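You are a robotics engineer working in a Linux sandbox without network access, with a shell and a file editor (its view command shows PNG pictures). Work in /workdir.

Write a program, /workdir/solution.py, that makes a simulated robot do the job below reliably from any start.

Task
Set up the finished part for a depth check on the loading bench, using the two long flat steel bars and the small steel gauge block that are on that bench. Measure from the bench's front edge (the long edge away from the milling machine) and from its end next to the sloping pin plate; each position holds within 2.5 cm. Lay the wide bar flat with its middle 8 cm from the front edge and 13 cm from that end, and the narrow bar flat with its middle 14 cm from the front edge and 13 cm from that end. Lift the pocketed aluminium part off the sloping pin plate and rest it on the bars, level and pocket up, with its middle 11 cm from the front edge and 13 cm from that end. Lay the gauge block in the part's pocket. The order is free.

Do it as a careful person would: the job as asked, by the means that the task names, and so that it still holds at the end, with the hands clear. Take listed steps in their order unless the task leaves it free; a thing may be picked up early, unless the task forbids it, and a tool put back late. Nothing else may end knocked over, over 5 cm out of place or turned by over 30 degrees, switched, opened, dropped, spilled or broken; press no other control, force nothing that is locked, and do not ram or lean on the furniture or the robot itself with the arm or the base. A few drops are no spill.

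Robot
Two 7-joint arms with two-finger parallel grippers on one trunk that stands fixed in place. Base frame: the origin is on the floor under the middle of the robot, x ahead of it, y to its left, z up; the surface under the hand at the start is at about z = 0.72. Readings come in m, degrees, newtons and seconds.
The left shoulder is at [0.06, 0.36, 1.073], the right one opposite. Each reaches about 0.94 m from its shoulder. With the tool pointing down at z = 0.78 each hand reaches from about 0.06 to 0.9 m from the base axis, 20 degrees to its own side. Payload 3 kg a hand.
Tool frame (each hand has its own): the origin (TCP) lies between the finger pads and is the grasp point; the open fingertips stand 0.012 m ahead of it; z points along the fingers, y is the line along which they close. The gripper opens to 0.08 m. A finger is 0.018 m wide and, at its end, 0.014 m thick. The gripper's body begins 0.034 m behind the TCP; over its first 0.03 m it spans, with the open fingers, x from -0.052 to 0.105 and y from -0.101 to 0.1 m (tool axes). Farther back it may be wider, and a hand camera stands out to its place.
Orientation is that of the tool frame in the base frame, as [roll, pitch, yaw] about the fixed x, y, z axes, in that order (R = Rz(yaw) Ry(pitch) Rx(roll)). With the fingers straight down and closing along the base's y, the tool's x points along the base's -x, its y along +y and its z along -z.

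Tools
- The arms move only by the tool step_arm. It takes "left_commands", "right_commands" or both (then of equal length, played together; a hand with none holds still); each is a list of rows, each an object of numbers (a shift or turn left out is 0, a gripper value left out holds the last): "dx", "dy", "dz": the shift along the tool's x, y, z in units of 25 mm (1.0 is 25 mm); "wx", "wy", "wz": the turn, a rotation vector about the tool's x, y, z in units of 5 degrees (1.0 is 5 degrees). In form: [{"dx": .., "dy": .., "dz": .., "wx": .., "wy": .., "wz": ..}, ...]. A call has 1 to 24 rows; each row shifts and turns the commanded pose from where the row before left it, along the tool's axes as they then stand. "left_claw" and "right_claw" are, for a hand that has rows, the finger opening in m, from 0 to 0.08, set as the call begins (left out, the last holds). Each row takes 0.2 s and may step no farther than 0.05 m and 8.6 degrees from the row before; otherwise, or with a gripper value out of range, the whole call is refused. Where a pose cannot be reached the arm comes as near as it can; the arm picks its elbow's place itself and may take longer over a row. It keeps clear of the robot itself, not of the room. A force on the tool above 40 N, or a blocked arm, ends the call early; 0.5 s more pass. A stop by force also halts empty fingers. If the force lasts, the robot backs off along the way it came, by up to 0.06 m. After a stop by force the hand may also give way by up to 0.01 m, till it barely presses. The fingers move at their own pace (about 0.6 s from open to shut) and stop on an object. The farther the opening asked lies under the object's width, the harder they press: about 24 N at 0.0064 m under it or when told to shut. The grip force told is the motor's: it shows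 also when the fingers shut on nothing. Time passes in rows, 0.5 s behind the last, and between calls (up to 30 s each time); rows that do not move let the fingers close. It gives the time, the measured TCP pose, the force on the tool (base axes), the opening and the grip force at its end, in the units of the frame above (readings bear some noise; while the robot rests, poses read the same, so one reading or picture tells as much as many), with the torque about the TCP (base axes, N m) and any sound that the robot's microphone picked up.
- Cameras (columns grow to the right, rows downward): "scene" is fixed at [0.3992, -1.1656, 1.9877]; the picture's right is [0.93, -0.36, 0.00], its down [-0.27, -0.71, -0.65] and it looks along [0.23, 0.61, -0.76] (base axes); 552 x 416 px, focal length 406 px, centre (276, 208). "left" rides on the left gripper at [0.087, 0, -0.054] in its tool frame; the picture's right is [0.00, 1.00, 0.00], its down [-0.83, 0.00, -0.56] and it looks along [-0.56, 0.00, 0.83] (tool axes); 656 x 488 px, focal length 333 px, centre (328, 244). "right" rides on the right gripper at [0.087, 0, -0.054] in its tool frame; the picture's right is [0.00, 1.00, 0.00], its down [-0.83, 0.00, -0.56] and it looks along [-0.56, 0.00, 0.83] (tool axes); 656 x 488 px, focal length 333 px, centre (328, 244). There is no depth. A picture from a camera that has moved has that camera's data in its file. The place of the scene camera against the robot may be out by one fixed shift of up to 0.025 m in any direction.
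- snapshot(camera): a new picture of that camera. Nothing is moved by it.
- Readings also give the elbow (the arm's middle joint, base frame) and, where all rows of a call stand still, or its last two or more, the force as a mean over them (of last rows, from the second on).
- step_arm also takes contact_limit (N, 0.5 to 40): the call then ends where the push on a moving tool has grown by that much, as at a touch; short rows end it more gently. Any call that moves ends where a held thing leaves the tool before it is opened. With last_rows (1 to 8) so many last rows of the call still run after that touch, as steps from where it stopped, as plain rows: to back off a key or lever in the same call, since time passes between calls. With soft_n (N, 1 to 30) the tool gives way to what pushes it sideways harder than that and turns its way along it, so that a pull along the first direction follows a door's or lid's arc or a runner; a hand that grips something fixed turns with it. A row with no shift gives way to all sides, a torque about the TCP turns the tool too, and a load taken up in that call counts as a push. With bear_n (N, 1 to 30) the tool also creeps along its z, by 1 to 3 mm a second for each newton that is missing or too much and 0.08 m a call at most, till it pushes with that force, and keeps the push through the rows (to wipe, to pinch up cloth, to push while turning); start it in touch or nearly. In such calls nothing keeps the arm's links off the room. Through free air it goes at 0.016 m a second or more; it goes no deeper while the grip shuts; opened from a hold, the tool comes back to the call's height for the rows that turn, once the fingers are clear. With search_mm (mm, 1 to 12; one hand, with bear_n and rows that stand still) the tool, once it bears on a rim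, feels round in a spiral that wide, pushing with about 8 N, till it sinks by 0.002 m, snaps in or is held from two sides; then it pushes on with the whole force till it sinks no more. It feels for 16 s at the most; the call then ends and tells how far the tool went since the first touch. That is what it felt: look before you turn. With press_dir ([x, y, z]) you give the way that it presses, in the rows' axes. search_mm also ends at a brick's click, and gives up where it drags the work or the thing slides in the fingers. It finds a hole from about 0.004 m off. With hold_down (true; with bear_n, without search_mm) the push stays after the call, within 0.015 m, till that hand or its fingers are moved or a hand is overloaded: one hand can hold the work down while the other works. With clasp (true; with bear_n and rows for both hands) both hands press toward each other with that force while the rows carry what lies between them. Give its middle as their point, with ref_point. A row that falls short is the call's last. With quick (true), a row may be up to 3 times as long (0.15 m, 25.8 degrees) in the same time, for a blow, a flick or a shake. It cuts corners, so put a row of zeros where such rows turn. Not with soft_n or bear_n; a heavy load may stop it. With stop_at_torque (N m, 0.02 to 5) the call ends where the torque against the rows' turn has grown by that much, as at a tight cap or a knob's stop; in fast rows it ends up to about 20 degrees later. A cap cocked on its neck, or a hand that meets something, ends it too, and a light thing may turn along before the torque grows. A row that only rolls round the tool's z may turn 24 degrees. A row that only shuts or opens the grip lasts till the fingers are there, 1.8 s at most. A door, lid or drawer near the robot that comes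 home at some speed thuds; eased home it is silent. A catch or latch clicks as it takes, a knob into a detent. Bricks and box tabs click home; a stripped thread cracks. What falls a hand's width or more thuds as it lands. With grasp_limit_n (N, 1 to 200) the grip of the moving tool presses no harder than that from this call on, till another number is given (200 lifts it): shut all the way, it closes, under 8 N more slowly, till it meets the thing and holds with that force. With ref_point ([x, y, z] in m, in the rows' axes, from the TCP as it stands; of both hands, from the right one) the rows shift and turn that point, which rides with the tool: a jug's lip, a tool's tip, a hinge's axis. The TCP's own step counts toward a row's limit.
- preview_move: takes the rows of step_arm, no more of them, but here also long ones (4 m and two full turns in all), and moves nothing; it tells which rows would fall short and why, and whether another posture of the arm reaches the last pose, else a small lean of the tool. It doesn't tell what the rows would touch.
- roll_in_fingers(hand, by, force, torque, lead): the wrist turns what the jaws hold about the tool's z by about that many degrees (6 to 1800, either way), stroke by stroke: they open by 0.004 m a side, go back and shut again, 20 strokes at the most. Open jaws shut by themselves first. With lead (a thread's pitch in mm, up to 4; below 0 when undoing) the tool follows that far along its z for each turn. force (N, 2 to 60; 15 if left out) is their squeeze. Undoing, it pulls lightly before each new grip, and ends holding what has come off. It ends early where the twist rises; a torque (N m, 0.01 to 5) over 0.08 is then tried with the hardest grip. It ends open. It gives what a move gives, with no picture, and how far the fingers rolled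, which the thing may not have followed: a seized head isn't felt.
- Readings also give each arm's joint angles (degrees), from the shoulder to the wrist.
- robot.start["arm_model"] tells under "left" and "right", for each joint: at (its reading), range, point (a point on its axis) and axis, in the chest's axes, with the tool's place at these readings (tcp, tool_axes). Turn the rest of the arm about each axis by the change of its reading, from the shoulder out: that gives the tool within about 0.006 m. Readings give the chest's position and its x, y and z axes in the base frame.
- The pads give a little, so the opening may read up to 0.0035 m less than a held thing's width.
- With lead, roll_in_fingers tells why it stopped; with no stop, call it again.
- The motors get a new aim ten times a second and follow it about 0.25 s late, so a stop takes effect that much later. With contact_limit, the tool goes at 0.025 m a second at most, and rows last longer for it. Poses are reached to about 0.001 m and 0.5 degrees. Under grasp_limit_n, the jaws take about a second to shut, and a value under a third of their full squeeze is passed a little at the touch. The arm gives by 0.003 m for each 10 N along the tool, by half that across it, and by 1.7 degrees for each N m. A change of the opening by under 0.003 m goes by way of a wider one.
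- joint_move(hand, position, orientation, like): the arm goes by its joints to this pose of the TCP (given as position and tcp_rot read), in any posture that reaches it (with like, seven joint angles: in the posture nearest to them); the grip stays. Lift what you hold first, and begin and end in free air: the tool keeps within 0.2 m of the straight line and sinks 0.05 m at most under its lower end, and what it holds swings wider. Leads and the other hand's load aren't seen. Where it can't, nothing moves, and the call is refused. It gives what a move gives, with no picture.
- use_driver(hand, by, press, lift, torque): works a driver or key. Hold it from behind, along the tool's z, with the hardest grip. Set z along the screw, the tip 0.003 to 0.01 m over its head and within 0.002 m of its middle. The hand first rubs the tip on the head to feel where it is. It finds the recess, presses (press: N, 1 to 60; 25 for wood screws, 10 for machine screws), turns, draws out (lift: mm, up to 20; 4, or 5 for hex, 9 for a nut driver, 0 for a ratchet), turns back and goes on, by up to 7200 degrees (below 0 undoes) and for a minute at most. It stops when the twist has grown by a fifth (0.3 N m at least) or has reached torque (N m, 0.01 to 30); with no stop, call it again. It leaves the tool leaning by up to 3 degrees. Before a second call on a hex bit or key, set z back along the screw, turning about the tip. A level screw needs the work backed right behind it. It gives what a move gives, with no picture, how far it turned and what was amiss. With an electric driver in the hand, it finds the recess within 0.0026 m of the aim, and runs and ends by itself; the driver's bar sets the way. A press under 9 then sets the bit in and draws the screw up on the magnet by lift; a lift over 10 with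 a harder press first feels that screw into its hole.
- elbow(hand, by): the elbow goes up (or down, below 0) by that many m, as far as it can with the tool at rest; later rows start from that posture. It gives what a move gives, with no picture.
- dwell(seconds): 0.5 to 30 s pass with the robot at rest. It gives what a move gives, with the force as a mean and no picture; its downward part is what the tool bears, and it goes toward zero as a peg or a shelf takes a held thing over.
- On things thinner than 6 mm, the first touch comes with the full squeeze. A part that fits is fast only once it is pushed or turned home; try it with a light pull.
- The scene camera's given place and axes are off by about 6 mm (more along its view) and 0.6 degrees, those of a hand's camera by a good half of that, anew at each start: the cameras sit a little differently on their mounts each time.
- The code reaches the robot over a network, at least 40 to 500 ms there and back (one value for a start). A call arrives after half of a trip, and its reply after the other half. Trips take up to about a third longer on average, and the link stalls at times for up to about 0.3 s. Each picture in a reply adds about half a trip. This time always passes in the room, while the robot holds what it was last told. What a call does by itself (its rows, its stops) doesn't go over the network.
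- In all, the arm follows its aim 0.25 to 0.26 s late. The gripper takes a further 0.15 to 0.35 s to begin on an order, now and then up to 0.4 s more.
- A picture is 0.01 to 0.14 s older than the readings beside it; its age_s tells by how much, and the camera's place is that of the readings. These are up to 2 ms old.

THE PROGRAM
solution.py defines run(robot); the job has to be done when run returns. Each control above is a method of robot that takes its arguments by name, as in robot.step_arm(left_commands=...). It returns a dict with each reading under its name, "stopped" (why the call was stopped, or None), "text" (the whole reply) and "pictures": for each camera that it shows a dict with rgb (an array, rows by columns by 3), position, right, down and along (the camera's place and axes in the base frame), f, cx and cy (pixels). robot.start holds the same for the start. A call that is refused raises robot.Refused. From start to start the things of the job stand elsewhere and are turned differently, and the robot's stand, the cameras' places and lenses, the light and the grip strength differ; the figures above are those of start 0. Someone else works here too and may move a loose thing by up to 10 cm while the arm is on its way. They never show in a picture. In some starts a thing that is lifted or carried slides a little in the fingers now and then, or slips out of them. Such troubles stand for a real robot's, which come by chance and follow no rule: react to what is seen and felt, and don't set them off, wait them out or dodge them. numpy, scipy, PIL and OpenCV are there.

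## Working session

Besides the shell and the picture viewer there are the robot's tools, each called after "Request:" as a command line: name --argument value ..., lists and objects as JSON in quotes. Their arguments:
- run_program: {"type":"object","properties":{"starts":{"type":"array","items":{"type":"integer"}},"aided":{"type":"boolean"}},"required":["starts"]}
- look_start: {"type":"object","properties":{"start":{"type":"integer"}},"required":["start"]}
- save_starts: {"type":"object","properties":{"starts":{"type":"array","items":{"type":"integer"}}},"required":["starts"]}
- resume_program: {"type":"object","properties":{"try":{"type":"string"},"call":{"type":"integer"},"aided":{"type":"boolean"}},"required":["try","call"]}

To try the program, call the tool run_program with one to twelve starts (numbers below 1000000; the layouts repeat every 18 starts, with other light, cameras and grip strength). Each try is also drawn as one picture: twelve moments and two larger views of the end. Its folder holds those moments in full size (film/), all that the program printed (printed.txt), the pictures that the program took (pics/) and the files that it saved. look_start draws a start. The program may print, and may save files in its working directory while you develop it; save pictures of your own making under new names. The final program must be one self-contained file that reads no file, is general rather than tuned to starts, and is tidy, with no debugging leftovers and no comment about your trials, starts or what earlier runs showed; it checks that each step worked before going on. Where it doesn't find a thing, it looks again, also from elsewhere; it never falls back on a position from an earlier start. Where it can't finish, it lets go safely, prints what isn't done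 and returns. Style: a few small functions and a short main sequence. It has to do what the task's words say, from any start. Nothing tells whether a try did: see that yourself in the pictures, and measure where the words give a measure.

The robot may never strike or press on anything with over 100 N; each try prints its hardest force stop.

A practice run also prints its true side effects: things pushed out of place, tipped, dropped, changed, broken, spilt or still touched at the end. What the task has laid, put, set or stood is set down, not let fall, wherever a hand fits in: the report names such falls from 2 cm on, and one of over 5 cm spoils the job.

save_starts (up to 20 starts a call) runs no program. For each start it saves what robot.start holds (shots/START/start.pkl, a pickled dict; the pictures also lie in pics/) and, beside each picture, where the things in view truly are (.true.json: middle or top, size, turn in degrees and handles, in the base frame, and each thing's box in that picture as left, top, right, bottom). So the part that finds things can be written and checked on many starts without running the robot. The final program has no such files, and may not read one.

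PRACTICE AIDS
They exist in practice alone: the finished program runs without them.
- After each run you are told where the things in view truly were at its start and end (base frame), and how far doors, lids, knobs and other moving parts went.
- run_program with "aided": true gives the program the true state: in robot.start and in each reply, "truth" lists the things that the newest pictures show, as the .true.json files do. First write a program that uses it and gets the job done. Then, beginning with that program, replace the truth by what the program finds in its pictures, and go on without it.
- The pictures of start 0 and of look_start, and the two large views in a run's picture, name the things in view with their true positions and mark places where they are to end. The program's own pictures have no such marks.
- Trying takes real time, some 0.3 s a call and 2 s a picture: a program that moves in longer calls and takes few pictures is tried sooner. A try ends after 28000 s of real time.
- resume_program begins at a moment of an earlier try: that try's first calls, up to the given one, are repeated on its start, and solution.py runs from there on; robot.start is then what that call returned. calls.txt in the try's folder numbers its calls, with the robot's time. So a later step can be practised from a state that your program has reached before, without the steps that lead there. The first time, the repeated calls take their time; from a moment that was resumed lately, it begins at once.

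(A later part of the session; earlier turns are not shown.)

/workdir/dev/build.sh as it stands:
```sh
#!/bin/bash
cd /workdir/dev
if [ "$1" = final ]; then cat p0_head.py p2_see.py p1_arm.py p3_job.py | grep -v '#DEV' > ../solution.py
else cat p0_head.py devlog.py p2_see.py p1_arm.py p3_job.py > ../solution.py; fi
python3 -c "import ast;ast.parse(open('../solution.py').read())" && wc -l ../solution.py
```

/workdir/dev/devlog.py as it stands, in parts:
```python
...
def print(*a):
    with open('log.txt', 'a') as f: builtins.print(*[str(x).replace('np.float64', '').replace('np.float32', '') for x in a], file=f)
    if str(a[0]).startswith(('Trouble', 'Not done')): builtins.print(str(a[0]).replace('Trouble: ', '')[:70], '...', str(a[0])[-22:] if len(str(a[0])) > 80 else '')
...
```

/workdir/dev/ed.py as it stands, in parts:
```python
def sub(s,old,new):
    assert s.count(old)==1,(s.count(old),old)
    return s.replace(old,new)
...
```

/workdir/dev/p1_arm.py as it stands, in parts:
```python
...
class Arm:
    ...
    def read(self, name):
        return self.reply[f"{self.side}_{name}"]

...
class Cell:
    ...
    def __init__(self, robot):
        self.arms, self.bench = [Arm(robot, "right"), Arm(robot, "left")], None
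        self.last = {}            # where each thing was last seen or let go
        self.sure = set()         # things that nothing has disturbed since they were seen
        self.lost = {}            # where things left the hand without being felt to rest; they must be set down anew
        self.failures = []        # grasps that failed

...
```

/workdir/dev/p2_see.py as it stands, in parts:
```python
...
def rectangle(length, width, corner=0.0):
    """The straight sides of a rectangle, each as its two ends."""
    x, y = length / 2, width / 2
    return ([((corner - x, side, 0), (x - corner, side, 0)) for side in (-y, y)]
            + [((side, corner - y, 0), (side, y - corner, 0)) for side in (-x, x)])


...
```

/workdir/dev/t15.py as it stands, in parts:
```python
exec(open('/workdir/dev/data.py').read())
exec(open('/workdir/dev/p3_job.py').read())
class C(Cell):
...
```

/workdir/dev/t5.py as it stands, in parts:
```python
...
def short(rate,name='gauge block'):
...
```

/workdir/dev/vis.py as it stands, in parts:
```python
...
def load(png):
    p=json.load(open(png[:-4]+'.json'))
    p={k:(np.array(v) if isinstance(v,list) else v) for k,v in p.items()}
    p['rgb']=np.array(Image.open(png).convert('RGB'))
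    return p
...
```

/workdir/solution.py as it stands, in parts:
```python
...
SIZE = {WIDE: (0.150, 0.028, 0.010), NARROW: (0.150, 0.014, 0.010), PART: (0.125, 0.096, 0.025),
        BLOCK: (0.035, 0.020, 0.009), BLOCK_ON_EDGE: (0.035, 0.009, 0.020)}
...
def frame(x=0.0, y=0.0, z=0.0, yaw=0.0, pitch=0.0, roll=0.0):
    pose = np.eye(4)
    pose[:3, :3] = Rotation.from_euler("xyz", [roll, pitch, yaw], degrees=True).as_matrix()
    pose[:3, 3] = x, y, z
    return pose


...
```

```bash
cd /workdir; cat dev/p3_job.py
```

```text
# ---------------------------------------------------------------- finding

def measure_bench(cell, arm):
    """The bench's frame from close by, or None. The bench's height tells where the arm's camera really sits."""
    TAG[0] = 'bench'  #DEV
    picture = cell.view(cell.bench @ frame(0.18, -0.2), 0.42, arms=[arm])
    if not picture:
        return None
    rough = picture.fit(BENCH_OUTLINE, cell.bench, (0.008, 0.008, 0, 0, 0, 0.7))[1]
    score, seen = picture.fit(BENCH_OUTLINE, rough, (0.006, 0.006, 0.008, 0, 0, 0.7))
    sight = np.array(picture.shot["along"])
    error = (BENCH_Z - seen[2, 3]) / sight[2]
    print('  bench', arm.side, round(score, 2), round(error, 4), miss('bench', frame(*error * sight) @ seen))  #DEV
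    if score < 0.25:
        return None
    arm.camera_ahead += error
    return frame(*error * sight) @ seen


def find_bench(cell):
    """Finds the bench from afar, then measures it with each hand's camera."""
    right, left = cell.arms
    cell.make_room(right)
    for pose in [right.pose] + [frame(0.5, y, 1.25, yaw) @ DOWN for y, yaw in ((-0.1, 0), (-0.3, -30), (0.05, 30))]:
        right.move(pose)
        cell.bench = bench_in(right.look())
        if cell.bench is not None:
            cell.bench = measure_bench(cell, right)
        if cell.bench is not None:
            measure_bench(cell, left)
            return
    raise Trouble("the bench was not found")


def gap(name, pose, other, other_pose):
    """The distance, seen from above, from one thing to the outline of another."""
    points = apply(inv(pose) @ other_pose, dotted(OUTLINE[other], 12))
    return (abs(points[..., :2]) - np.divide(SIZE[name][:2], 2)).max(2).min()


def failures_near(cell, pose, radius):
    return [failure for failure in cell.failures if apart(failure, pose) < radius]


def covers(cell, name, pose):
    return name in cell.last and (abs((inv(cell.last[name]) @ pose)[:2, 3]) < np.divide(SIZE[name][:2], 2)).all()


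def credit(cell, name, pose):
    """How much a sighting counts, by where it is: on the bench, at rest, near the thing's last place, not tried in vain."""
    if not cell.over_plate(pose) and not -0.02 < (inv(cell.bench) @ pose)[0, 3] < 0.62:
        return 0
    support = cell.height(cell.last[PART]) - POCKET[2] if name == BLOCK and covers(cell, PART, pose) else 0
    floating = max(0, abs(cell.height(pose) - SIZE[name][2] - support) - 0.003) * (12 if name == BLOCK else 6)
    moved = norm((pose - cell.last[name])[:2, 3]) if name in cell.last else np.inf
    on_a_bar = any(covers(cell, bar, pose) for bar in cell.sure & {WIDE, NARROW} - {name})
    strayed = name in cell.lost and norm((pose - cell.lost[name])[:2, 3]) > 0.25
    doubts = min(3, len(failures_near(cell, pose, 0.05))) + on_a_bar + 2 * strayed
    return (1 - floating) * (1 + 0.4 * np.exp(-moved / 0.05)) * 0.83 ** doubts


def sightings(cell, picture, name, support, half, count):
    """Whatever looks like the thing, lying on the support's plane."""
    for shape in (name, BLOCK_ON_EDGE) if name == BLOCK and name in cell.lost else (name,):
        for guess in picture.search(OUTLINE[shape], support @ frame(z=SIZE[shape][2]), half, count):
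            score, pose = picture.fit(OUTLINE[shape], guess, SPREAD)
            if name == PART:
                tilted_score, tilted = picture.fit(OUTLINE[PART], guess, TILT_SPREAD)
                score, pose = (tilted_score, tilted) if tilted_score > score + 0.04 else (score, pose)
            match = score * credit(cell, name, pose)
            looks = 0.8 if name == PART else picture.stands_out(SIZE[shape], pose, cell.bench)
            yield Sighting(match * looks, match, pose)


def guesses(cell, name):
    """Where to look closely: where the thing was last, then wherever wider views show its like."""
    if name in cell.last:
        yield cell.last[name], 0
    lookouts = [(cell.bench @ frame(x, y), distance) for x, y, distance in
                ((0.22, -0.38, 0.55), (0.35, -0.3, 0.4), (0.3, -0.65, 0.42), (0.1, -0.25, 0.42))]
    if name == PART:
        lookouts = [(cell.plate @ frame(-0.1, 0.2), 0.4), lookouts[0], (cell.plate @ frame(0.05, 0.2), 0.35), lookouts[3]]
    for (target, distance), turn in zip(lookouts, (0, 0, -30, 30)):
        TAG[0] = 'survey ' + name  #DEV
        picture = cell.view(target, distance)
        if picture:
            found = sightings(cell, picture, name, target, (0.55 * distance, 0.75 * distance), 20)
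            first, *others = sorted(found, key=lambda sighting: -sighting.rating)
            print('  survey', name, [(round(r, 2), miss(name, p)) for r, _, p in [first] + others[:2]])  #DEV
            yield first.pose, turn
            yield from [(s.pose, turn) for s in others if s.rating > FAINT and apart(s.pose, first.pose) > 0.1][:1]
    if name in cell.last:
        yield from ((cell.last[name], turn) for turn in (-50, 50))


def inspect(cell, name, guess, turn):
    """Rating, pose and picture of the best sighting in a close view of the guess."""
    ground = cell.ground(guess)
    x, y, _ = (inv(ground) @ guess)[:3, 3]
    TAG[0] = 'inspect ' + name  #DEV
    picture = cell.view(ground @ frame(x, y if cell.over_plate(guess) else min(y, -0.13), 0.01), 0.25, turn)
    if not picture:
        return 0, None, None
    found = [sighting for level in LEVELS
             for sighting in sightings(cell, picture, name, ground @ frame(x, y, level), (0.12, 0.12), 3)]
    best = max(found, key=lambda sighting: sighting.rating)
    pose = max((s for s in found if apart(s.pose, best.pose) < 0.03), key=lambda sighting: sighting.match).pose
    print('  inspect', name, round(best.rating, 2), miss(name, pose), [(round(r, 2), miss(name, p)) for r, _, p in sorted(found, key=lambda s: -s[0]) if apart(p, pose) > 0.03][:1])  #DEV
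    sunk, sight = max(0, SIZE[name][2] - cell.height(pose)), np.array(picture.shot["along"])
    return best.rating, frame(*sight * sunk / (sight @ ground[:3, 2])) @ pose, picture


def find(cell, name):
    """Looks until the thing shows clearly, and notes its pose; gives the close picture of it, or None."""
    best = FAINT, None, None
    for guess, turn in guesses(cell, name):
        best = max(best, inspect(cell, name, guess, turn), key=lambda sighting: sighting[0])
        if best[0] > CLEAR:
            break
    _, pose, picture = best
    if picture:
        cell.last[name] = pose
        cell.sure.add(name)
    return picture


def where(cell, name):
    return cell.last[name] if name in cell.sure or find(cell, name) else None


# ---------------------------------------------------------------- grasping

def footings(name, fallen):
    """Cost, place of the fingertips in the thing's frame, and width, for each way to hold it."""
    length, width, height = SIZE[name]
    if name == BLOCK:   # only the grip across its width tells whether it lies flat
        return ([(0, frame(z=-height, yaw=yaw), width) for yaw in (0, 180)]
                + [(60 if fallen else 10, frame(z=-height, yaw=yaw), length) for yaw in (90, 270)])
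    if name == PART:
        return [(600 * abs(x), frame(x, side * (width - WALL) / 2, -POCKET[2], yaw), WALL)
                for x, side, yaw in product((0, -0.015, 0.015), (-1, 1), (0, 180))]
    return [(300 * abs(x), frame(x, 0, -height, yaw), width) for x, yaw in product((0, -0.02, 0.02, -0.04, 0.04), (0, 180))]


def tool_at(foot, lean, roll, opening):
    """The tool's pose with its lowest fingertip corner on the foot's level."""
    lean_rad, roll_rad = np.radians([lean, roll])
    rise = 0.012 * np.cos(lean_rad) + 0.009 * abs(np.sin(lean_rad)) + (opening / 2 + 0.014) * abs(np.sin(roll_rad))
    return foot @ frame(z=rise) @ DOWN @ frame(pitch=lean, roll=roll)


def clutter(cell, picture, points):
    """How much edge the picture shows at these points, leaving out the mat's own."""
    off_mat_edge = abs(apply(inv(cell.bench), points)[..., 0] - MAT_CORNER[0]) > 0.005
    return norm(picture.sample(picture.edges[1.5], points), axis=2) * off_mat_edge


def crowding(cell, picture, foot, width):
    """The clutter, beyond the picture's grain, under the more crowded of the two fingers."""
    offsets = np.arange(0.006, PLAY / 2 + 0.017, 0.002) + width / 2
    points = apply(foot, [list(product(np.linspace(-0.012, 0.012, 7), side * offsets, [0.004])) for side in (-1, 1)])
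    return max(0, clutter(cell, picture, points).mean(1).max() - 0.07)


def best_tool(cell, arm, feet, lean, opening):
    """Cost and pose of the best hand position that the arm reaches over any of the (cost, foot) pairs."""
    def strain(pose):
        stretch, _, twist, _ = arm.posture(pose)
        failed = sum(8 + 8 * (failure[:3, 0] @ pose[:3, 0] > 0.9) for failure in failures_near(cell, pose, 0.012))
        return 150 * max(0, stretch - 0.68, 0.27 - stretch) + abs(twist) / 40 + failed

    options = [(cost + 2.5 * abs(roll), tool_at(foot, lean, roll, opening))
               for cost, foot in feet for roll in (0, -4, 4, -7, 7)]
    options = [(cost + strain(pose), pose) for cost, pose in options if arm.reaches(pose) and cell.admits(pose)]
    return min(options, key=lambda option: option[0], default=(np.inf, None))


def grasps(cell, picture, name, goal):
    """The ways to take the thing and to put it at the goal, the most upright and least crowded first."""
    found = []
    for cost, foot, width in footings(name, name in cell.lost):
        nudges = [(0, 0)] + {PART: [], BLOCK: [(0, -15), (0, 15)]}.get(name, [(-0.004, 0), (0.004, 0)])
        picks = [(1000 * abs(y) + abs(yaw), cell.last[name] @ foot @ frame(y=y, yaw=yaw)) for y, yaw in nudges]
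        picks = [(extra + 300 * crowding(cell, picture, place, width), place) for extra, place in picks]
        along_pocket = 90 - heading(foot) if name == BLOCK else 0
        puts = [(0, goal @ frame(yaw=along_pocket + yaw) @ foot) for yaw in (0, 180)]
        for arm, lean in product(cell.arms, (0, -8, 8) if name == PART else (0, -8, 8, 16, 24, 30, 36)):
            pick_cost, pick = best_tool(cell, arm, picks, lean, width + PLAY)
            for put_cost, put in (best_tool(cell, arm, [place], lean, width) for place in puts if pick is not None):
                if put is not None:
                    turn = abs(arm.posture(pick)[2] - arm.posture(put)[2])
                    farther = arm is not cell.nearer_arm(cell.last[name])
                    total = cost + pick_cost + put_cost + abs(lean) + turn / 20 + 8 * farther
                    found.append(Grasp(total, arm, pick, put, width))
    return sorted(found, key=lambda grasp: grasp.cost)


def approach(cell, grasp):
    return frame(*CARRY * cell.ground(grasp.pick)[:3, 2]) @ grasp.pick


def carrying_way(cell, name, grasp, goal):
    """Waypoints from just over the thing to just over its goal, low, and over the bench's free front strip."""
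    start, arm = cell.last[name], grasp.arm
    lifted = raised(grasp.pick, CARRY)
    arrival = raised(grasp.put, BENCH_Z + CARRY + SIZE[name][2] - goal[2, 3])
    if cell.over_plate(start):
        hold = inv(start) @ grasp.pick
        yaws = heading(inv(cell.plate) @ start), heading(inv(cell.bench) @ grasp.put @ inv(hold))
        between = [cell.plate @ frame(x, y, CARRY + SIZE[name][2], yaw) @ hold
                   for (x, y), yaw in zip(((0.07, 0.12), (0.11, -0.13)), yaws)]
    else:
        x, y, z = (inv(cell.bench) @ lifted)[:3, 3]
        between = [arrival.copy()]
        between[0][:3, 3] = apply(cell.bench, (np.clip(x, 0.12, 0.19), min(y, -0.13), z))
    return [lifted, *map(arm.leaned_into_reach, between), arrival]


def choose_grasp(cell, picture, name, goal):
    for grasp in grasps(cell, picture, name, goal)[:30]:
        cell.make_room(grasp.arm)
        way = carrying_way(cell, name, grasp, goal)
        print('  grasp', round(grasp.cost, 1), grasp.arm.side, grasp.width, np.round((inv(cell.last[name]) @ grasp.pick)[:3, 3], 3), np.round(np.degrees(grasp.arm.posture(grasp.pick)[3])), [round(float(grasp.arm.posture(p)[k]), 3) for p in (grasp.pick, grasp.put) for k in (0, 2)])  #DEV
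        if grasp.arm.can_follow(cell.route(grasp.arm, approach(cell, grasp)) + [grasp.pick] + way + [grasp.put]):
            return grasp, way
    cell.failures.append(cell.last[name])
    raise Trouble(f"no hand reaches the {name} and its goal")


def topple(arm, height):
    """Tips over what stands on its edge between the fingers: one finger bears on its rim and draws it over."""
    thickness = arm.read("opening")
    inset = (arm.grip(thickness + PLAY) - thickness) / 2 + 0.002
    over = raised(arm.pose, height + 0.002)
    arm.move(over)
    arm.move(over @ frame(y=-inset))
    arm.play([{}] * 5 + [row((0, height / 14, 0))] * 12, bear_n=5)


def slide_clear(cell, arm, picture, name):
    """Slides the thing, with the shut fingertips on its top, toward the side where there is most room."""
    pose, half = cell.last[name], np.divide(SIZE[name], 2)
    area = np.mgrid[-1:1:40j, -1:1:40j, 0:1].T[0] * (half + (0.012, 0.028, 0))

    def cost(shift):
        x, y, _ = apply(inv(cell.bench) @ pose, shift)
        beside = (abs(area + shift) > half + 0.005).any(2)
        return (clutter(cell, picture, apply(pose, area + shift)) * beside).mean() + (x < 0.025 or y > -0.1)

    shift = min((frame(yaw=yaw)[:3, 0] * 0.035 for yaw in range(0, 360, 45)), key=cost)
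    print('  slide', np.round(pose[:3, :3] @ shift, 3))  #DEV
    on_top = frame(*apply(pose, shift / 4) - apply(arm.pose, (0, 0, 0.012))) @ arm.pose
    arm.move(raised(arm.pose, CARRY))
    arm.move(raised(on_top, CARRY), 0)
    arm.feel(on_top, 0.012)
    arm.move(raised(arm.pose, -0.0015))
    arm.move(frame(*pose[:3, :3] @ shift) @ arm.pose, step=0.005)
    arm.move(raised(arm.pose, CARRY))


def take(cell, picture, name, grasp):
    """Looks once more, feels its way down beside the thing, and makes sure of the width that it holds."""
    arm, pose = grasp.arm, cell.last[name]
    retries = len(failures_near(cell, pose, 0.06))
    cell.failures.append(grasp.pick)
    cell.travel(arm, approach(cell, grasp), grasp.width + PLAY)
    TAG[0] = 'near ' + name  #DEV
    score, seen = arm.look().fit(OUTLINE[name], pose, LOOSE_SPREAD)
    print('  near', round(score, 2), round(apart(seen, pose), 3), miss(name, pose))  #DEV
    if score < 0.23 - 0.06 * retries or apart(seen, pose) > 0.02 * (1 + retries):
        raise Trouble(f"the {name} has moved")
    across, underside = grasp.pick[:3, 1], cell.height(pose) - SIZE[name][2]
    centring = frame(*across * (across @ (seen - pose)[:3, 3]) * 0.6)
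    arm.move(centring @ approach(cell, grasp))
    short = arm.feel(centring @ grasp.pick, min(0.004 + underside, 0.014))
    print('  short', round(short, 4))  #DEV
    if short > 0.004 + 0.001 * retries:
        if retries and name != PART and not covers(cell, PART, pose):
            slide_clear(cell, arm, picture, name)
        raise Trouble(f"something is in the fingers' way at the {name}")
    arm.move(raised(arm.pose, 0.001))
    opening = arm.clamp()
    if name != PART and abs(opening - SIZE[name][2]) < 0.002:
        topple(arm, SIZE[name][1])
        raise Trouble(f"the {name} stood on its edge")
    if abs(opening - grasp.width) > 0.0025:
        raise Trouble(f"the fingers missed the {name}")
    arm.holding = True


def lay(cell, name, grasp, above):
    """Sets the load down by touch; the block is tried a little aside if it meets the pocket's rim."""
    arm = grasp.arm
    for aside in (0, 0.006, -0.006, 0) if name == BLOCK else (0,):
        shift = frame(*aside * cell.bench[:3, 0])
        arm.move(shift @ above)
        short = arm.feel(shift @ grasp.put, 0.012)
        print('  short', round(short, 4))  #DEV
        if arm.grip(0) < 0.006:
            raise Trouble(f"the {name} slipped out")
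        if short < 0.007:
            break
    arm.holding = False
    arm.grip(grasp.width + 0.008)
    arm.move(raised(arm.pose, CARRY))
    if short < -0.007 or (short > 0.007 and name in (WIDE, NARROW)):
        raise Trouble(f"the {name} did not come to rest at its goal's height")


def transfer(cell, name, goal):
    print('TRANSFER', name, np.round((inv(cell.bench) @ goal)[:3, 3], 3))  #DEV
    picture = find(cell, name)
    if not picture:
        raise Trouble(f"the {name} was not found")
    grasp, way = choose_grasp(cell, picture, name, goal)
    cell.sure.discard(name)
    take(cell, picture, name, grasp)
    try:
        for pose in way:
            grasp.arm.move(pose, step=0.025)
        lay(cell, name, grasp, way[-1])
    except Trouble:
        cell.last[name] = cell.lost[name] = grasp.arm.pose @ inv(grasp.pick) @ cell.last[name]
        cell.sure.clear()
        raise
    cell.last[name] = goal
    cell.sure = {other for other in cell.sure if apart(cell.last[other], goal) > 0.1}
    cell.lost.pop(name, None)
    cell.failures.clear()


def let_go(cell):
    """Sets down whatever a hand still holds, and lifts the hand clear."""
    for arm in cell.arms:
        if arm.holding and arm.grip(0) > 0.006:
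            arm.feel(raised(arm.pose, 0.012 - cell.height(arm.pose)), 0)
        arm.holding = False
        if arm.read("grasp_force") > 3:
            arm.grip(min(arm.read("opening") + 0.008, 0.08))
        if cell.bench is not None and cell.height(arm.pose) < 0.1:
            arm.play(arm.rows(arm.pose, arm.leaned_into_reach(raised(arm.pose, 0.06)), 0.02, 8))


# ---------------------------------------------------------------- the job

def goal_of(cell, name):
    height = SIZE[WIDE][2] + (SIZE[PART][2] if name in (PART, BLOCK) else 0)
    if name == BLOCK:
        x, y, _ = cell.last[PART][:3, 3]
        return frame(x, y, BENCH_Z + height - POCKET[2] + SIZE[BLOCK][2], heading(cell.last[PART]))
    return cell.bench @ frame(FROM_FRONT[name], -FROM_END, height, 90)


def in_place(cell, name):
    if where(cell, name) is None:
        return False
    error = inv(goal_of(cell, name)) @ cell.last[name]
    if name == BLOCK:
        inside = (abs(apply(error, OUTLINE[BLOCK])[..., :2]) < np.divide(POCKET[:2], 2) + 0.004).all()
        return inside and (name not in cell.lost or len(failures_near(cell, cell.last[name], 0.03)) > 2)
    return (name not in cell.lost and abs(error[:3, 3]).max() < 0.011
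            and abs(wrap(heading(error), 180)) < 8 and error[2, 2] > np.cos(np.radians(4)))


def in_the_way(cell, other, name):
    """Whether another thing lies where this one, or the fingers beside it, have to go."""
    return (where(cell, other) is not None and not in_place(cell, other)
            and gap(name, goal_of(cell, name), other, cell.last[other]) < 0.028)


def free_spot(cell, name):
    """The nearest roomy place on the front strip, off the set-up's place."""
    spots = [cell.bench @ frame(x, -y, SIZE[name][2], 90) for y in np.arange(0.36, 0.75, 0.04) for x in (0.125, 0.08, 0.17)]
    others = [(other, pose) for other, pose in cell.last.items() if other != name]
    return max(spots, key=lambda spot: min([0.05] + [gap(name, spot, *other) for other in others]))


def next_move(cell):
    """The thing to move next and its goal, or None when all is in place."""
    if in_place(cell, PART):
        return None if in_place(cell, BLOCK) else (BLOCK, goal_of(cell, BLOCK))
    if in_the_way(cell, PART, WIDE) or in_the_way(cell, PART, NARROW):
        return PART, free_spot(cell, PART)
    name = next(name for name in (WIDE, NARROW, PART) if name == PART or not in_place(cell, name))
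    for other in (NARROW, BLOCK):
        if other != name and in_the_way(cell, other, name):
            return other, free_spot(cell, other)
    return name, goal_of(cell, name)


def run(robot):
    cell, left_undone = Cell(robot), "the bench was not found"
    for _ in range(32):
        try:
            if cell.bench is None:
                find_bench(cell)
            move = next_move(cell)
            if move is None:
                left_undone = None
                break
            left_undone = f"the {move[0]} is not in its place"
            transfer(cell, *move)
        except (Trouble, robot.Refused) as trouble:
            print(f"Trouble: {trouble}")
            let_go(cell)
    try:
        cell.make_room()
    except (Trouble, robot.Refused) as trouble:
        print(f"Trouble: {trouble}")
    print(f"Not done: {left_undone}." if left_undone else "Done: the part rests on both bars, with the block in its pocket.")
```

```bash
cd /workdir; awk 'length>120 {print NR": "length": "$0}' solution.py; grep -n "TAG\|miss(\|log(\|keep(" solution.py; python3 -m pyflakes solution.py 2>&1 | head; cat dev/ed.py; cat dev/chk.py; ls runs | tail -5
```

```text
336: 121:         """Goes straight toward the goal, and slowly a little past it, till it touches; tells how far it stayed short."""
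480: 124:     """How much a sighting counts, by where it is: on the bench, at rest, near the thing's last place, not tried in vain."""
512: 122:         lookouts = [(cell.plate @ frame(-0.1, 0.2), 0.4), lookouts[0], (cell.plate @ frame(0.05, 0.2), 0.35), lookouts[3]]
568: 124:     return [(300 * abs(x), frame(x, 0, -height, yaw), width) for x, yaw in product((0, -0.02, 0.02, -0.04, 0.04), (0, 180))]
792: 124:     spots = [cell.bench @ frame(x, -y, SIZE[name][2], 90) for y in np.arange(0.36, 0.75, 0.04) for x in (0.125, 0.08, 0.17)]
829: 125:     print(f"Not done: {left_undone}." if left_undone else "Done: the part rests on both bars, with the block in its pocket.")
129:        self.shot, colours = shot, np.log(shot["rgb"] + np.float32(50))
python3.13: No module named pyflakes
def sub(s,old,new):
    assert s.count(old)==1,(s.count(old),old)
    return s.replace(old,new)
def between(s,a,b,new):
    i=s.index(a); j=s.index(b,i); return s[:i]+new+s[j:]
# chk.py RUNPREFIX : short summary of each run's log
import sys,glob,re
for r in sorted(glob.glob(f'/workdir/runs/{sys.argv[1]}*')):
    L=open(r+'/log.txt').read().split('\n')
    t=[l for l in L if l.startswith('     ')][-1].split()[0]
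    print(r[14:],t+'s',[l.strip()[6:] for l in L if l.startswith('  bench')],'arms',''.join(l.split()[2][0] for l in L if l.startswith('  grasp')),'unwinds',sum('unwind' in l for l in L),'previews',sum('preview' in l for l in L),'surveys',sum(l.startswith('  survey') for l in L))
020_start60
020_start66
020_start79
020_start81
020_start83
```

```bash
cd /workdir/dev; cp ../solution.py /workdir/dev/solution_before_tidy.py; cat > /tmp/e.py <<'EOF'
import sys; sys.path.insert(0,'/workdir/dev')
from ed import *
p='/workdir/dev/p1_arm.py'; s=open(p).read()
s=sub(s,'"""Goes straight toward the goal, and slowly a little past it, till it touches; tells how far it stayed short."""',
 '"""Goes straight to the goal, and slowly a little past it, till it touches; tells how far it stayed short."""')
s=sub(s,'# where things left the hand without being felt to rest; they must be set down anew','# where things left the hand unplanned; they must be set down anew')
open(p,'w').write(s)
p='/workdir/dev/p3_job.py'; s=open(p).read()
s=sub(s,'"""How much a sighting counts, by where it is: on the bench, at rest, near the thing\'s last place, not tried in vain."""',
 '"""How much a sighting counts: more if it is at rest, near the thing\'s last place, and not yet tried in vain."""')
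s=sub(s,'''        lookouts = [(cell.plate @ frame(-0.1, 0.2), 0.4), lookouts[0], (cell.plate @ frame(0.05, 0.2), 0.35), lookouts[3]]
''','''        lookouts[:3] = (cell.plate @ frame(-0.1, 0.2), 0.4), lookouts[0], (cell.plate @ frame(0.05, 0.2), 0.35)
''')
s=sub(s,'''    return [(300 * abs(x), frame(x, 0, -height, yaw), width) for x, yaw in product((0, -0.02, 0.02, -0.04, 0.04), (0, 180))]
''','''    return [(300 * abs(x), frame(x, 0, -height, yaw), width)
            for x, yaw in product((0, -0.02, 0.02, -0.04, 0.04), (0, 180))]
''')
s=sub(s,'''    spots = [cell.bench @ frame(x, -y, SIZE[name][2], 90) for y in np.arange(0.36, 0.75, 0.04) for x in (0.125, 0.08, 0.17)]
''','''    spots = [cell.bench @ frame(x, -y, SIZE[name][2], 90)
             for y, x in product(np.arange(0.36, 0.75, 0.04), (0.125, 0.08, 0.17))]
''')
s=sub(s,'''    print(f"Not done: {left_undone}." if left_undone else "Done: the part rests on both bars, with the block in its pocket.")''',
'''    print(f"Not done: {left_undone}." if left_undone else "Done: the part rests on the bars, the block in its pocket.")''')
open(p,'w').write(s)
EOF
python3 /tmp/e.py; ./build.sh final; cd ..; awk 'length>120 {print NR": "length}' solution.py
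python3 - <<'EOF'
import ast,re
src=open('/workdir/solution.py').read()
t=ast.parse(src)
names=set()
for n in ast.walk(t):
    if isinstance(n,(ast.FunctionDef,ast.ClassDef)): names.add(n.name)
    if isinstance(n,ast.Name) and isinstance(n.ctx,ast.Store): names.add(n.id)
    if isinstance(n,ast.Attribute) and isinstance(n.ctx,ast.Store): names.add(n.attr)
    if isinstance(n,ast.alias): names.add(n.asname or n.name)
    if isinstance(n,ast.arg): names.add(n.arg)
print([n for n in names if len(re.findall(r'\b'+n+r'\b',src))<2])
print(re.findall(r'open\(|truth|pickle',src))
EOF
cp solution.py dev/solution_final_v1.py
```

```text
831 ../solution.py
['run']
[]
```

Request:
run_program --starts '[100,101,102,103,104,105,106,107,108,109,110,111]' --aided false

```text
start 100: the program ran to its end; ended at 282 s after 167 calls; force stops 0; side effects: none; picture: runs/021_start100/film.png
truly, at the start (base frame, m): steel parallel middle [0.473, -0.293, 0.725], turned -90.0 degrees; loading bench top top [0.81, -0.47, 0.72], turned -90.0 degrees; steel parallel middle [0.658, 0.01, 0.725], turned -90.0 degrees; milled part middle [0.316, 0.323, 0.946], turned -90.0 degrees; gauge block middle [0.828, -0.234, 0.724], turned -77.0 degrees
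truly, at the end (base frame, m): steel parallel middle [0.537, -0.001, 0.725], turned -90.0 degrees; loading bench top top [0.81, -0.47, 0.72], turned -90.0 degrees; steel parallel middle [0.596, 0.0, 0.725], turned -90.0 degrees; milled part middle [0.567, -0.003, 0.742], turned -90.0 degrees; gauge block middle [0.566, -0.001, 0.749], turned -90.0 degrees
truly, parts that move: digital scale tare button slides from 0 (shut) to 2 (open) mm: -0 at the start, -0 to -0 on the way, -0 at the end; gauge slider slides from 0 (shut) to 90 (open) mm: 1.5 at the start, 1.5 to 1.5 on the way, 1.5 at the end; first stand drawer slides from 0 (shut) to 340 (open) mm: 0 at the start, 0 to 0 on the way, 0 at the end; second stand drawer slides from 0 (shut) to 340 (open) mm: 0 at the start, 0 to 0 on the way, 0 at the end
Trouble: the narrow bar has moved
Done: the part rests on the bars, the block in its pocket.

start 101: the program ran to its end; ended at 318 s after 153 calls; force stops 0; side effects: none; picture: runs/021_start101/film.png
truly, at the start (base frame, m): steel parallel middle [0.645, -0.212, 0.725], turned -90.0 degrees; loading bench top top [0.86, -0.47, 0.72], turned -90.0 degrees; steel parallel middle [0.691, -0.29, 0.725], turned -90.0 degrees; milled part middle [0.366, 0.323, 0.946], turned -90.0 degrees; gauge block middle [0.912, -0.291, 0.724], turned -151.0 degrees
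truly, at the end (base frame, m): steel parallel middle [0.592, -0.002, 0.725], turned -90.0 degrees; loading bench top top [0.86, -0.47, 0.72], turned -90.0 degrees; steel parallel middle [0.651, -0.001, 0.725], turned -90.0 degrees; milled part middle [0.622, 0.0, 0.742], turned -90.0 degrees; gauge block middle [0.621, 0.004, 0.749], turned -180.0 degrees
truly, parts that move: digital scale tare button slides from 0 (shut) to 2 (open) mm: -0 at the start, -0 to -0 on the way, -0 at the end; gauge slider slides from 0 (shut) to 90 (open) mm: 1.5 at the start, 1.5 to 1.5 on the way, 1.5 at the end; first stand drawer slides from 0 (shut) to 340 (open) mm: 0 at the start, 0 to 0 on the way, 0 at the end; second stand drawer slides from 0 (shut) to 340 (open) mm: 0 at the start, 0 to 0 on the way, 0 at the end
Done: the part rests on the bars, the block in its pocket.

start 102: the program ran to its end; ended at 287 s after 158 calls; force stops 0; side effects: none; picture: runs/021_start102/film.png
truly, at the start (base frame, m): steel parallel middle [0.641, -0.252, 0.725], turned -90.0 degrees; loading bench top top [0.86, -0.42, 0.72], turned -90.0 degrees; steel parallel middle [0.553, -0.328, 0.725], turned -90.0 degrees; milled part middle [0.366, 0.373, 0.946], turned -90.0 degrees; gauge block middle [0.71, -0.23, 0.724], turned -20.0 degrees
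truly, at the end (base frame, m): steel parallel middle [0.593, 0.05, 0.725], turned -90.0 degrees; loading bench top top [0.86, -0.42, 0.72], turned -90.0 degrees; steel parallel middle [0.653, 0.051, 0.725], turned -90.0 degrees; milled part middle [0.624, 0.052, 0.742], turned -90.0 degrees; gauge block middle [0.622, 0.054, 0.749], turned -90.0 degrees
truly, parts that move: digital scale tare button slides from 0 (shut) to 2 (open) mm: -0 at the start, -0 to -0 on the way, -0 at the end; gauge slider slides from 0 (shut) to 90 (open) mm: 1.5 at the start, 1.5 to 1.5 on the way, 1.5 at the end
Done: the part rests on the bars, the block in its pocket.

start 103: the program ran to its end; ended at 401 s after 191 calls; force stops 0; side effects: none; picture: runs/021_start103/film.png
truly, at the start (base frame, m): steel parallel middle [0.603, -0.528, 0.725], turned -90.0 degrees; loading bench top top [0.81, -0.42, 0.72], turned -90.0 degrees; steel parallel middle [0.543, -0.121, 0.725], turned -90.0 degrees; milled part middle [0.316, 0.373, 0.946], turned -90.0 degrees; gauge block middle [0.873, -0.31, 0.724], turned 55.0 degrees
truly, at the end (base frame, m): steel parallel middle [0.538, 0.046, 0.725], turned -90.0 degrees; loading bench top top [0.81, -0.42, 0.72], turned -90.0 degrees; steel parallel middle [0.596, 0.048, 0.725], turned -90.0 degrees; milled part middle [0.567, 0.042, 0.742], turned -90.0 degrees; gauge block middle [0.566, 0.037, 0.749], turned 91.0 degrees
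truly, parts that move: digital scale tare button slides from 0 (shut) to 2 (open) mm: -0 at the start, -0 to -0 on the way, -0 at the end; gauge slider slides from 0 (shut) to 90 (open) mm: 1.5 at the start, 1.5 to 1.5 on the way, 1.5 at the end; first stand drawer slides from 0 (shut) to 340 (open) mm: 0 at the start, 0 to 0 on the way, 0 at the end
Trouble: the wide bar has moved
Done: the part rests on the bars, the block in its pocket.

start 104: the program ran to its end; ended at 446 s after 243 calls; force stops 0; side effects: none; picture: runs/021_start104/film.png
truly, at the start (base frame, m): steel parallel middle [0.858, -0.285, 0.725], turned -90.0 degrees; loading bench top top [0.96, -0.42, 0.72], turned -90.0 degrees; steel parallel middle [0.726, -0.247, 0.725], turned -90.0 degrees; milled part middle [0.466, 0.373, 0.946], turned -90.0 degrees; gauge block middle [0.726, -0.097, 0.724], turned 164.0 degrees
truly, at the end (base frame, m): steel parallel middle [0.686, 0.049, 0.725], turned -90.0 degrees; loading bench top top [0.96, -0.42, 0.72], turned -90.0 degrees; milled part middle [0.714, 0.049, 0.742], turned -90.0 degrees; gauge block middle [0.71, 0.049, 0.749], turned 90.0 degrees
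truly, parts that move: digital scale tare button slides from 0 (shut) to 2 (open) mm: -0 at the start, -0 to -0 on the way, -0 at the end
Trouble: the right hand lost its load
Trouble: the left arm stopped: stopped in row 15 (left hand): the held thing left the tool; the commanded pose is now the measured one
Done: the part rests on the bars, the block in its pocket.

start 105: the program ran to its end; ended at 1025 s after 540 calls; force stops 0; side effects: none; picture: runs/021_start105/film.png
truly, at the start (base frame, m): steel parallel middle [0.576, -0.412, 0.725], turned -90.0 degrees; loading bench top top [0.86, -0.32, 0.72], turned -90.0 degrees; steel parallel middle [0.688, -0.368, 0.725], turned -90.0 degrees; milled part middle [0.366, 0.473, 0.946], turned -90.0 degrees; gauge block middle [0.858, -0.267, 0.724], turned 30.0 degrees
truly, at the end (base frame, m): loading bench top top [0.86, -0.32, 0.72], turned -90.0 degrees; milled part middle [0.619, 0.156, 0.742], turned -90.0 degrees; gauge block middle [0.622, 0.157, 0.749], turned 90.0 degrees
truly, parts that move: digital scale tare button slides from 0 (shut) to 2 (open) mm: -0 at the start, -0 to -0 on the way, -0 at the end; gauge slider slides from 0 (shut) to 90 (open) mm: 1.5 at the start, 1.5 to 1.5 on the way, 1.5 at the end
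Trouble: the right arm stopped: stopped in row 7 (right hand): the held thing left the tool; the commanded pose is now the measured one
Trouble: the right arm stopped: stopped in row 21 (right hand): the held thing left the tool; the commanded pose is now the measured one
Trouble: the right arm stopped: stopped in row 10 (right hand): the held thing left the tool; the commanded pose is now the measured one
Trouble: something is in the fingers' way at the gauge block
Trouble: something is in the fingers' way at the gauge block
Trouble: the right hand lost its load
Done: the part rests on the bars, the block in its pocket.

start 106: the program ran to its end; ended at 287 s after 155 calls; force stops 0; side effects: none; picture: runs/021_start106/film.png
truly, at the start (base frame, m): steel parallel middle [0.703, -0.18, 0.725], turned -90.0 degrees; loading bench top top [0.91, -0.37, 0.72], turned -90.0 degrees; steel parallel middle [0.653, -0.255, 0.725], turned -90.0 degrees; milled part middle [0.416, 0.423, 0.946], turned -90.0 degrees; gauge block middle [0.752, -0.402, 0.724], turned 90.0 degrees
truly, at the end (base frame, m): loading bench top top [0.91, -0.37, 0.72], turned -90.0 degrees; milled part middle [0.668, 0.101, 0.742], turned -90.0 degrees; gauge block middle [0.67, 0.103, 0.749], turned 90.0 degrees
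truly, parts that move: digital scale tare button slides from 0 (shut) to 2 (open) mm: -0 at the start, -0 to -0 on the way, -0 at the end; first stand drawer slides from 0 (shut) to 340 (open) mm: 0 at the start, 0 to 0 on the way, 0 at the end; second stand drawer slides from 0 (shut) to 340 (open) mm: 0 at the start, 0 to 0 on the way, 0 at the end
Done: the part rests on the bars, the block in its pocket.

start 107: the program ran to its end; ended at 391 s after 193 calls; force stops 0; side effects: none; picture: runs/021_start107/film.png
truly, at the start (base frame, m): steel parallel middle [0.601, -0.073, 0.725], turned -90.0 degrees; loading bench top top [0.86, -0.42, 0.72], turned -90.0 degrees; steel parallel middle [0.715, -0.391, 0.725], turned -90.0 degrees; milled part middle [0.366, 0.373, 0.946], turned -90.0 degrees; gauge block middle [0.914, -0.258, 0.724], turned 71.0 degrees
truly, at the end (base frame, m): steel parallel middle [0.594, 0.047, 0.725], turned -90.0 degrees; loading bench top top [0.86, -0.42, 0.72], turned -90.0 degrees; steel parallel middle [0.654, 0.047, 0.725], turned -90.0 degrees; milled part middle [0.624, 0.047, 0.742], turned -90.0 degrees; gauge block middle [0.627, 0.048, 0.749], turned 90.0 degrees
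truly, parts that move: digital scale tare button slides from 0 (shut) to 2 (open) mm: -0 at the start, -0 to -0 on the way, -0 at the end; gauge slider slides from 0 (shut) to 90 (open) mm: 1.5 at the start, 1.5 to 1.5 on the way, 1.5 at the end; first stand drawer slides from 0 (shut) to 340 (open) mm: 0 at the start, 0 to 0 on the way, 0 at the end; second stand drawer slides from 0 (shut) to 340 (open) mm: 0 at the start, 0 to 0 on the way, 0 at the end
Trouble: the right hand lost its load
Done: the part rests on the bars, the block in its pocket.

start 108: the program ran to its end; ended at 562 s after 305 calls; force stops 0; side effects: none; picture: runs/021_start108/film.png
truly, at the start (base frame, m): steel parallel middle [0.687, -0.234, 0.725], turned -90.0 degrees; loading bench top top [0.86, -0.42, 0.72], turned -90.0 degrees; steel parallel middle [0.632, -0.355, 0.725], turned -90.0 degrees; milled part middle [0.366, 0.373, 0.946], turned -90.0 degrees; gauge block middle [0.845, -0.178, 0.724], turned -164.0 degrees
truly, at the end (base frame, m): steel parallel middle [0.585, 0.05, 0.725], turned -90.0 degrees; loading bench top top [0.86, -0.42, 0.72], turned -90.0 degrees; steel parallel middle [0.645, 0.049, 0.725], turned -90.0 degrees; milled part middle [0.615, 0.055, 0.742], turned -91.0 degrees; gauge block middle [0.617, 0.057, 0.749], turned 89.0 degrees
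truly, parts that move: digital scale tare button slides from 0 (shut) to 2 (open) mm: -0 at the start, -0 to -0 on the way, -0 at the end; gauge slider slides from 0 (shut) to 90 (open) mm: 1.5 at the start, 1.5 to 1.5 on the way, 1.5 at the end
Trouble: the right arm stopped: stopped in row 14 (right hand): the held thing left the tool; the commanded pose is now the measured one
Trouble: the wide bar has moved
Trouble: the right arm stopped: stopped in row 17 (right hand): the held thing left the tool; the commanded pose is now the measured one
Trouble: the right arm stopped: stopped in row 3 (right hand): the held thing left the tool; the commanded pose is now the measured one
Trouble: the right hand lost its load
Done: the part rests on the bars, the block in its pocket.

start 109: the program ran to its end; ended at 374 s after 216 calls; force stops 0; side effects: none; picture: runs/021_start109/film.png
truly, at the start (base frame, m): steel parallel middle [0.587, -0.291, 0.725], turned -90.0 degrees; loading bench top top [0.81, -0.47, 0.72], turned -90.0 degrees; steel parallel middle [0.718, -0.325, 0.725], turned -90.0 degrees; milled part middle [0.316, 0.323, 0.946], turned -90.0 degrees; gauge block middle [0.775, -0.129, 0.724], turned 7.0 degrees
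truly, at the end (base frame, m): steel parallel middle [0.543, -0.002, 0.725], turned -90.0 degrees; loading bench top top [0.81, -0.47, 0.72], turned -90.0 degrees; steel parallel middle [0.603, -0.002, 0.725], turned -90.0 degrees; milled part middle [0.573, 0.0, 0.742], turned -90.0 degrees; gauge block middle [0.574, 0.0, 0.749], turned 0.0 degrees
truly, parts that move: digital scale tare button slides from 0 (shut) to 2 (open) mm: -0 at the start, -0 to -0 on the way, -0 at the end; gauge slider slides from 0 (shut) to 90 (open) mm: 1.5 at the start, 1.5 to 1.5 on the way, 1.5 at the end
Trouble: the wide bar has moved
Trouble: the right arm stopped: stopped in row 14 (right hand): the held thing left the tool; the commanded pose is now the measured one
Trouble: something is in the fingers' way at the narrow bar
Done: the part rests on the bars, the block in its pocket.

start 110: the program ran to its end; ended at 297 s after 164 calls; force stops 0; side effects: none; picture: runs/021_start110/film.png
truly, at the start (base frame, m): steel parallel middle [0.806, -0.069, 0.725], turned -90.0 degrees; loading bench top top [0.96, -0.42, 0.72], turned -90.0 degrees; steel parallel middle [0.792, -0.374, 0.725], turned -90.0 degrees; milled part middle [0.466, 0.373, 0.946], turned -90.0 degrees; gauge block middle [0.722, -0.382, 0.724], turned -96.0 degrees
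truly, at the end (base frame, m): loading bench top top [0.96, -0.42, 0.72], turned -90.0 degrees; milled part middle [0.718, 0.046, 0.742], turned -90.0 degrees; gauge block middle [0.723, 0.048, 0.749], turned -90.0 degrees
truly, parts that move: digital scale tare button slides from 0 (shut) to 2 (open) mm: -0 at the start, -0 to -0 on the way, -0 at the end
Done: the part rests on the bars, the block in its pocket.

start 111: the program ran to its end; ended at 296 s after 153 calls; force stops 0; side effects: none; picture: runs/021_start111/film.png
truly, at the start (base frame, m): steel parallel middle [0.595, -0.61, 0.725], turned -135.0 degrees; loading bench top top [0.523, -0.693, 0.72], turned -135.0 degrees; steel parallel middle [0.4, -0.569, 0.725], turned -135.0 degrees; milled part middle [0.735, 0.218, 0.946], turned -135.0 degrees; gauge block middle [0.771, -0.631, 0.724], turned 48.0 degrees
truly, at the end (base frame, m): steel parallel middle [0.665, -0.17, 0.725], turned -135.0 degrees; loading bench top top [0.523, -0.693, 0.72], turned -135.0 degrees; steel parallel middle [0.706, -0.214, 0.725], turned -135.0 degrees; milled part middle [0.686, -0.193, 0.742], turned 45.0 degrees; gauge block middle [0.685, -0.195, 0.749], turned 135.0 degrees
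truly, parts that move: digital scale tare button slides from 0 (shut) to 2 (open) mm: -0 at the start, -0 to -0 on the way, -0 at the end; gauge slider slides from 0 (shut) to 90 (open) mm: 1.5 at the start, 1.5 to 1.5 on the way, 1.5 at the end
Done: the part rests on the bars, the block in its pocket.
```

View /workdir/runs/021_start105/film.png

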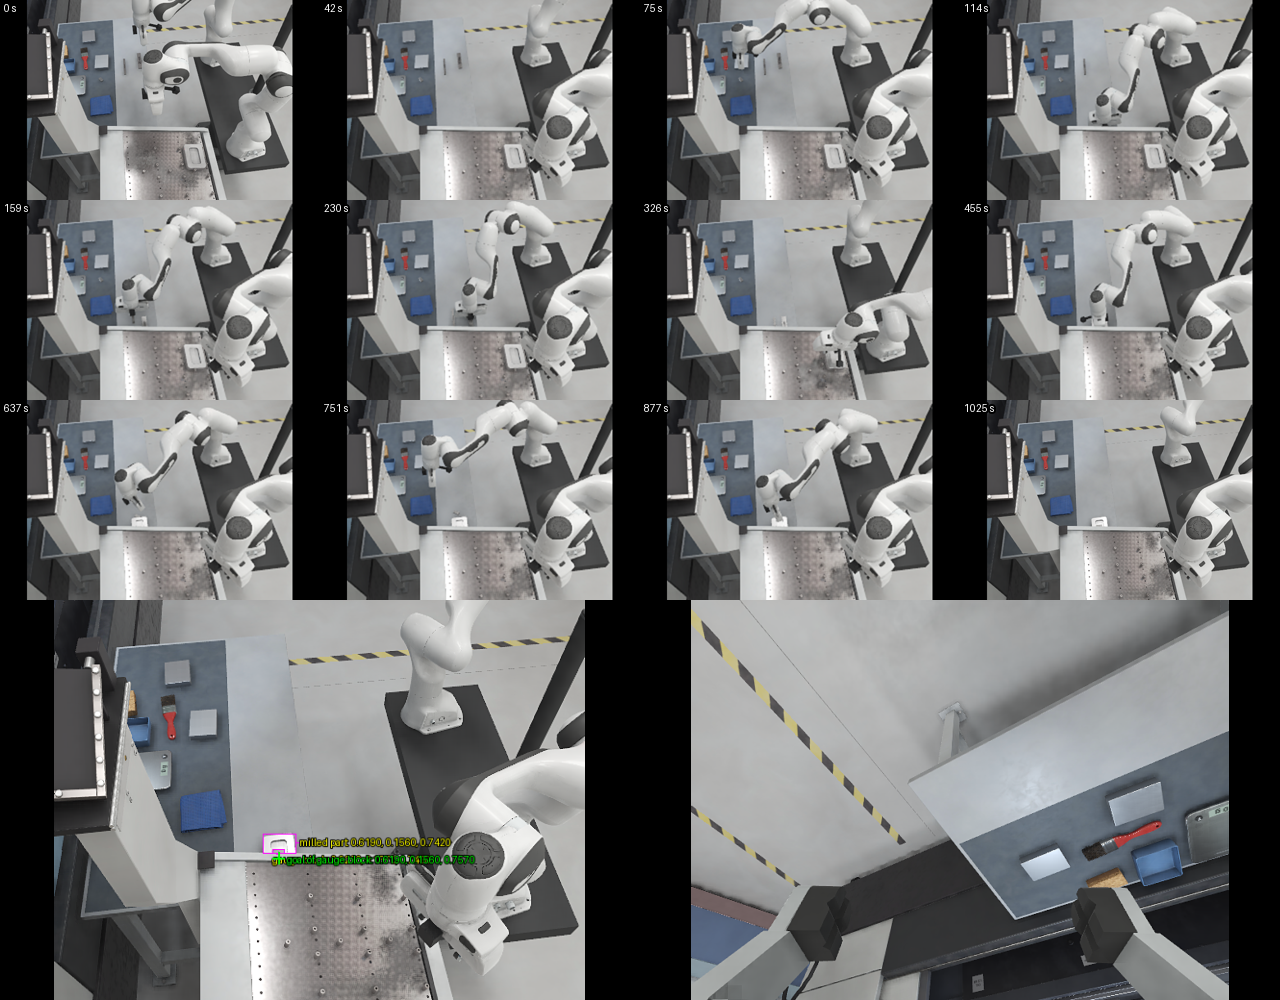

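```bash
cd /workdir; ls runs/021_start105 runs/021_start105/film; ls runs/021_start105/pics | tail -8; cat runs/021_start105/pics/$(ls runs/021_start105/pics | grep json | tail -1)
```

```text
runs/021_start105:
calls.txt
film
film.png
pics
printed.txt
solution.py

runs/021_start105/film:
00_0s.png
01_42s.png
02_75s.png
03_114s.png
04_159s.png
05_230s.png
06_326s.png
07_455s.png
08_637s.png
09_751s.png
10_877s.png
11_1025s.png
570_right.json
570_right.png
574_right.json
574_right.png
591_right.json
591_right.png
594_right.json
594_right.png
{"position": [0.5548, 0.1499, 0.972], "right": [0.004, 1.0, 0.0049], "down": [0.9212, -0.0056, 0.3892], "along": [0.3892, 0.003, -0.9212], "f": 332.8, "cx": 328.0, "cy": 244.0, "age_s": 0.04}
```

```bash
cd /workdir; cat > dev/endpics.py <<'EOF'
# endpics.py RUN:X,Y,yaw ... : last hand picture rectified on the bench with goal outlines of the bars
import sys,glob,json,numpy as np,cv2
tiles=[]
for a in sys.argv[1:]:
    run,v=a.split(':'); X,Y,yaw=map(float,v.split(','))
    t=np.radians(yaw+90); R=np.array([[np.cos(t),-np.sin(t)],[np.sin(t),np.cos(t)]])
    corner=np.array([X,Y])+R@[-0.35,0.60]
    fs=sorted(glob.glob(f'/workdir/runs/{run}/pics/*.json'),key=lambda f:int(f.split('/')[-1].split('_')[0]))
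    f=[f for f in fs if 'true' not in f][-1]
    c=json.load(open(f)); im=cv2.imread(f[:-5]+'.png')
    s=0.0006
    gy,gx=np.mgrid[0.20:0.02:-s,0.0:-0.26:-s]   # rows: from front edge; cols: from end
    P=np.dstack([gy,gx])@R.T+corner; P=np.dstack([P,np.full(gx.shape,0.73)])-c['position']
    d=P@c['along']; u=P@c['right']/d*c['f']+c['cx']-.5; w=P@c['down']/d*c['f']+c['cy']-.5
    o=cv2.remap(im,u.astype('f4'),w.astype('f4'),cv2.INTER_CUBIC)
    px=lambda a,b:(int(b/s),int((0.20-a)/s))
    for fr,wd in((0.08,0.028),(0.14,0.014)):
        cv2.rectangle(o,px(fr-wd/2,0.055),px(fr+wd/2,0.205),(0,200,0),1)
    cv2.line(o,px(0.03,0.01),px(0.03,0.035),(0,0,255),2)
    cv2.putText(o,run[4:]+'  red=2.5cm',(4,14),0,0.45,(0,0,255),1)
    tiles.append(o)
while len(tiles)%3: tiles.append(tiles[0]*0)
cv2.imwrite('/workdir/v/end.png',np.vstack([np.hstack(tiles[i:i+3]) for i in range(0,len(tiles),3)]))
EOF
python3 dev/endpics.py 021_start100:0.81,-0.47,-90 021_start101:0.86,-0.47,-90 021_start102:0.86,-0.42,-90 021_start103:0.81,-0.42,-90 021_start104:0.96,-0.42,-90 021_start105:0.86,-0.32,-90 021_start106:0.91,-0.37,-90 021_start107:0.86,-0.42,-90 021_start108:0.86,-0.42,-90 021_start109:0.81,-0.47,-90 021_start110:0.96,-0.42,-90 021_start111:0.523,-0.693,-135
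```

```text
(no output)
```

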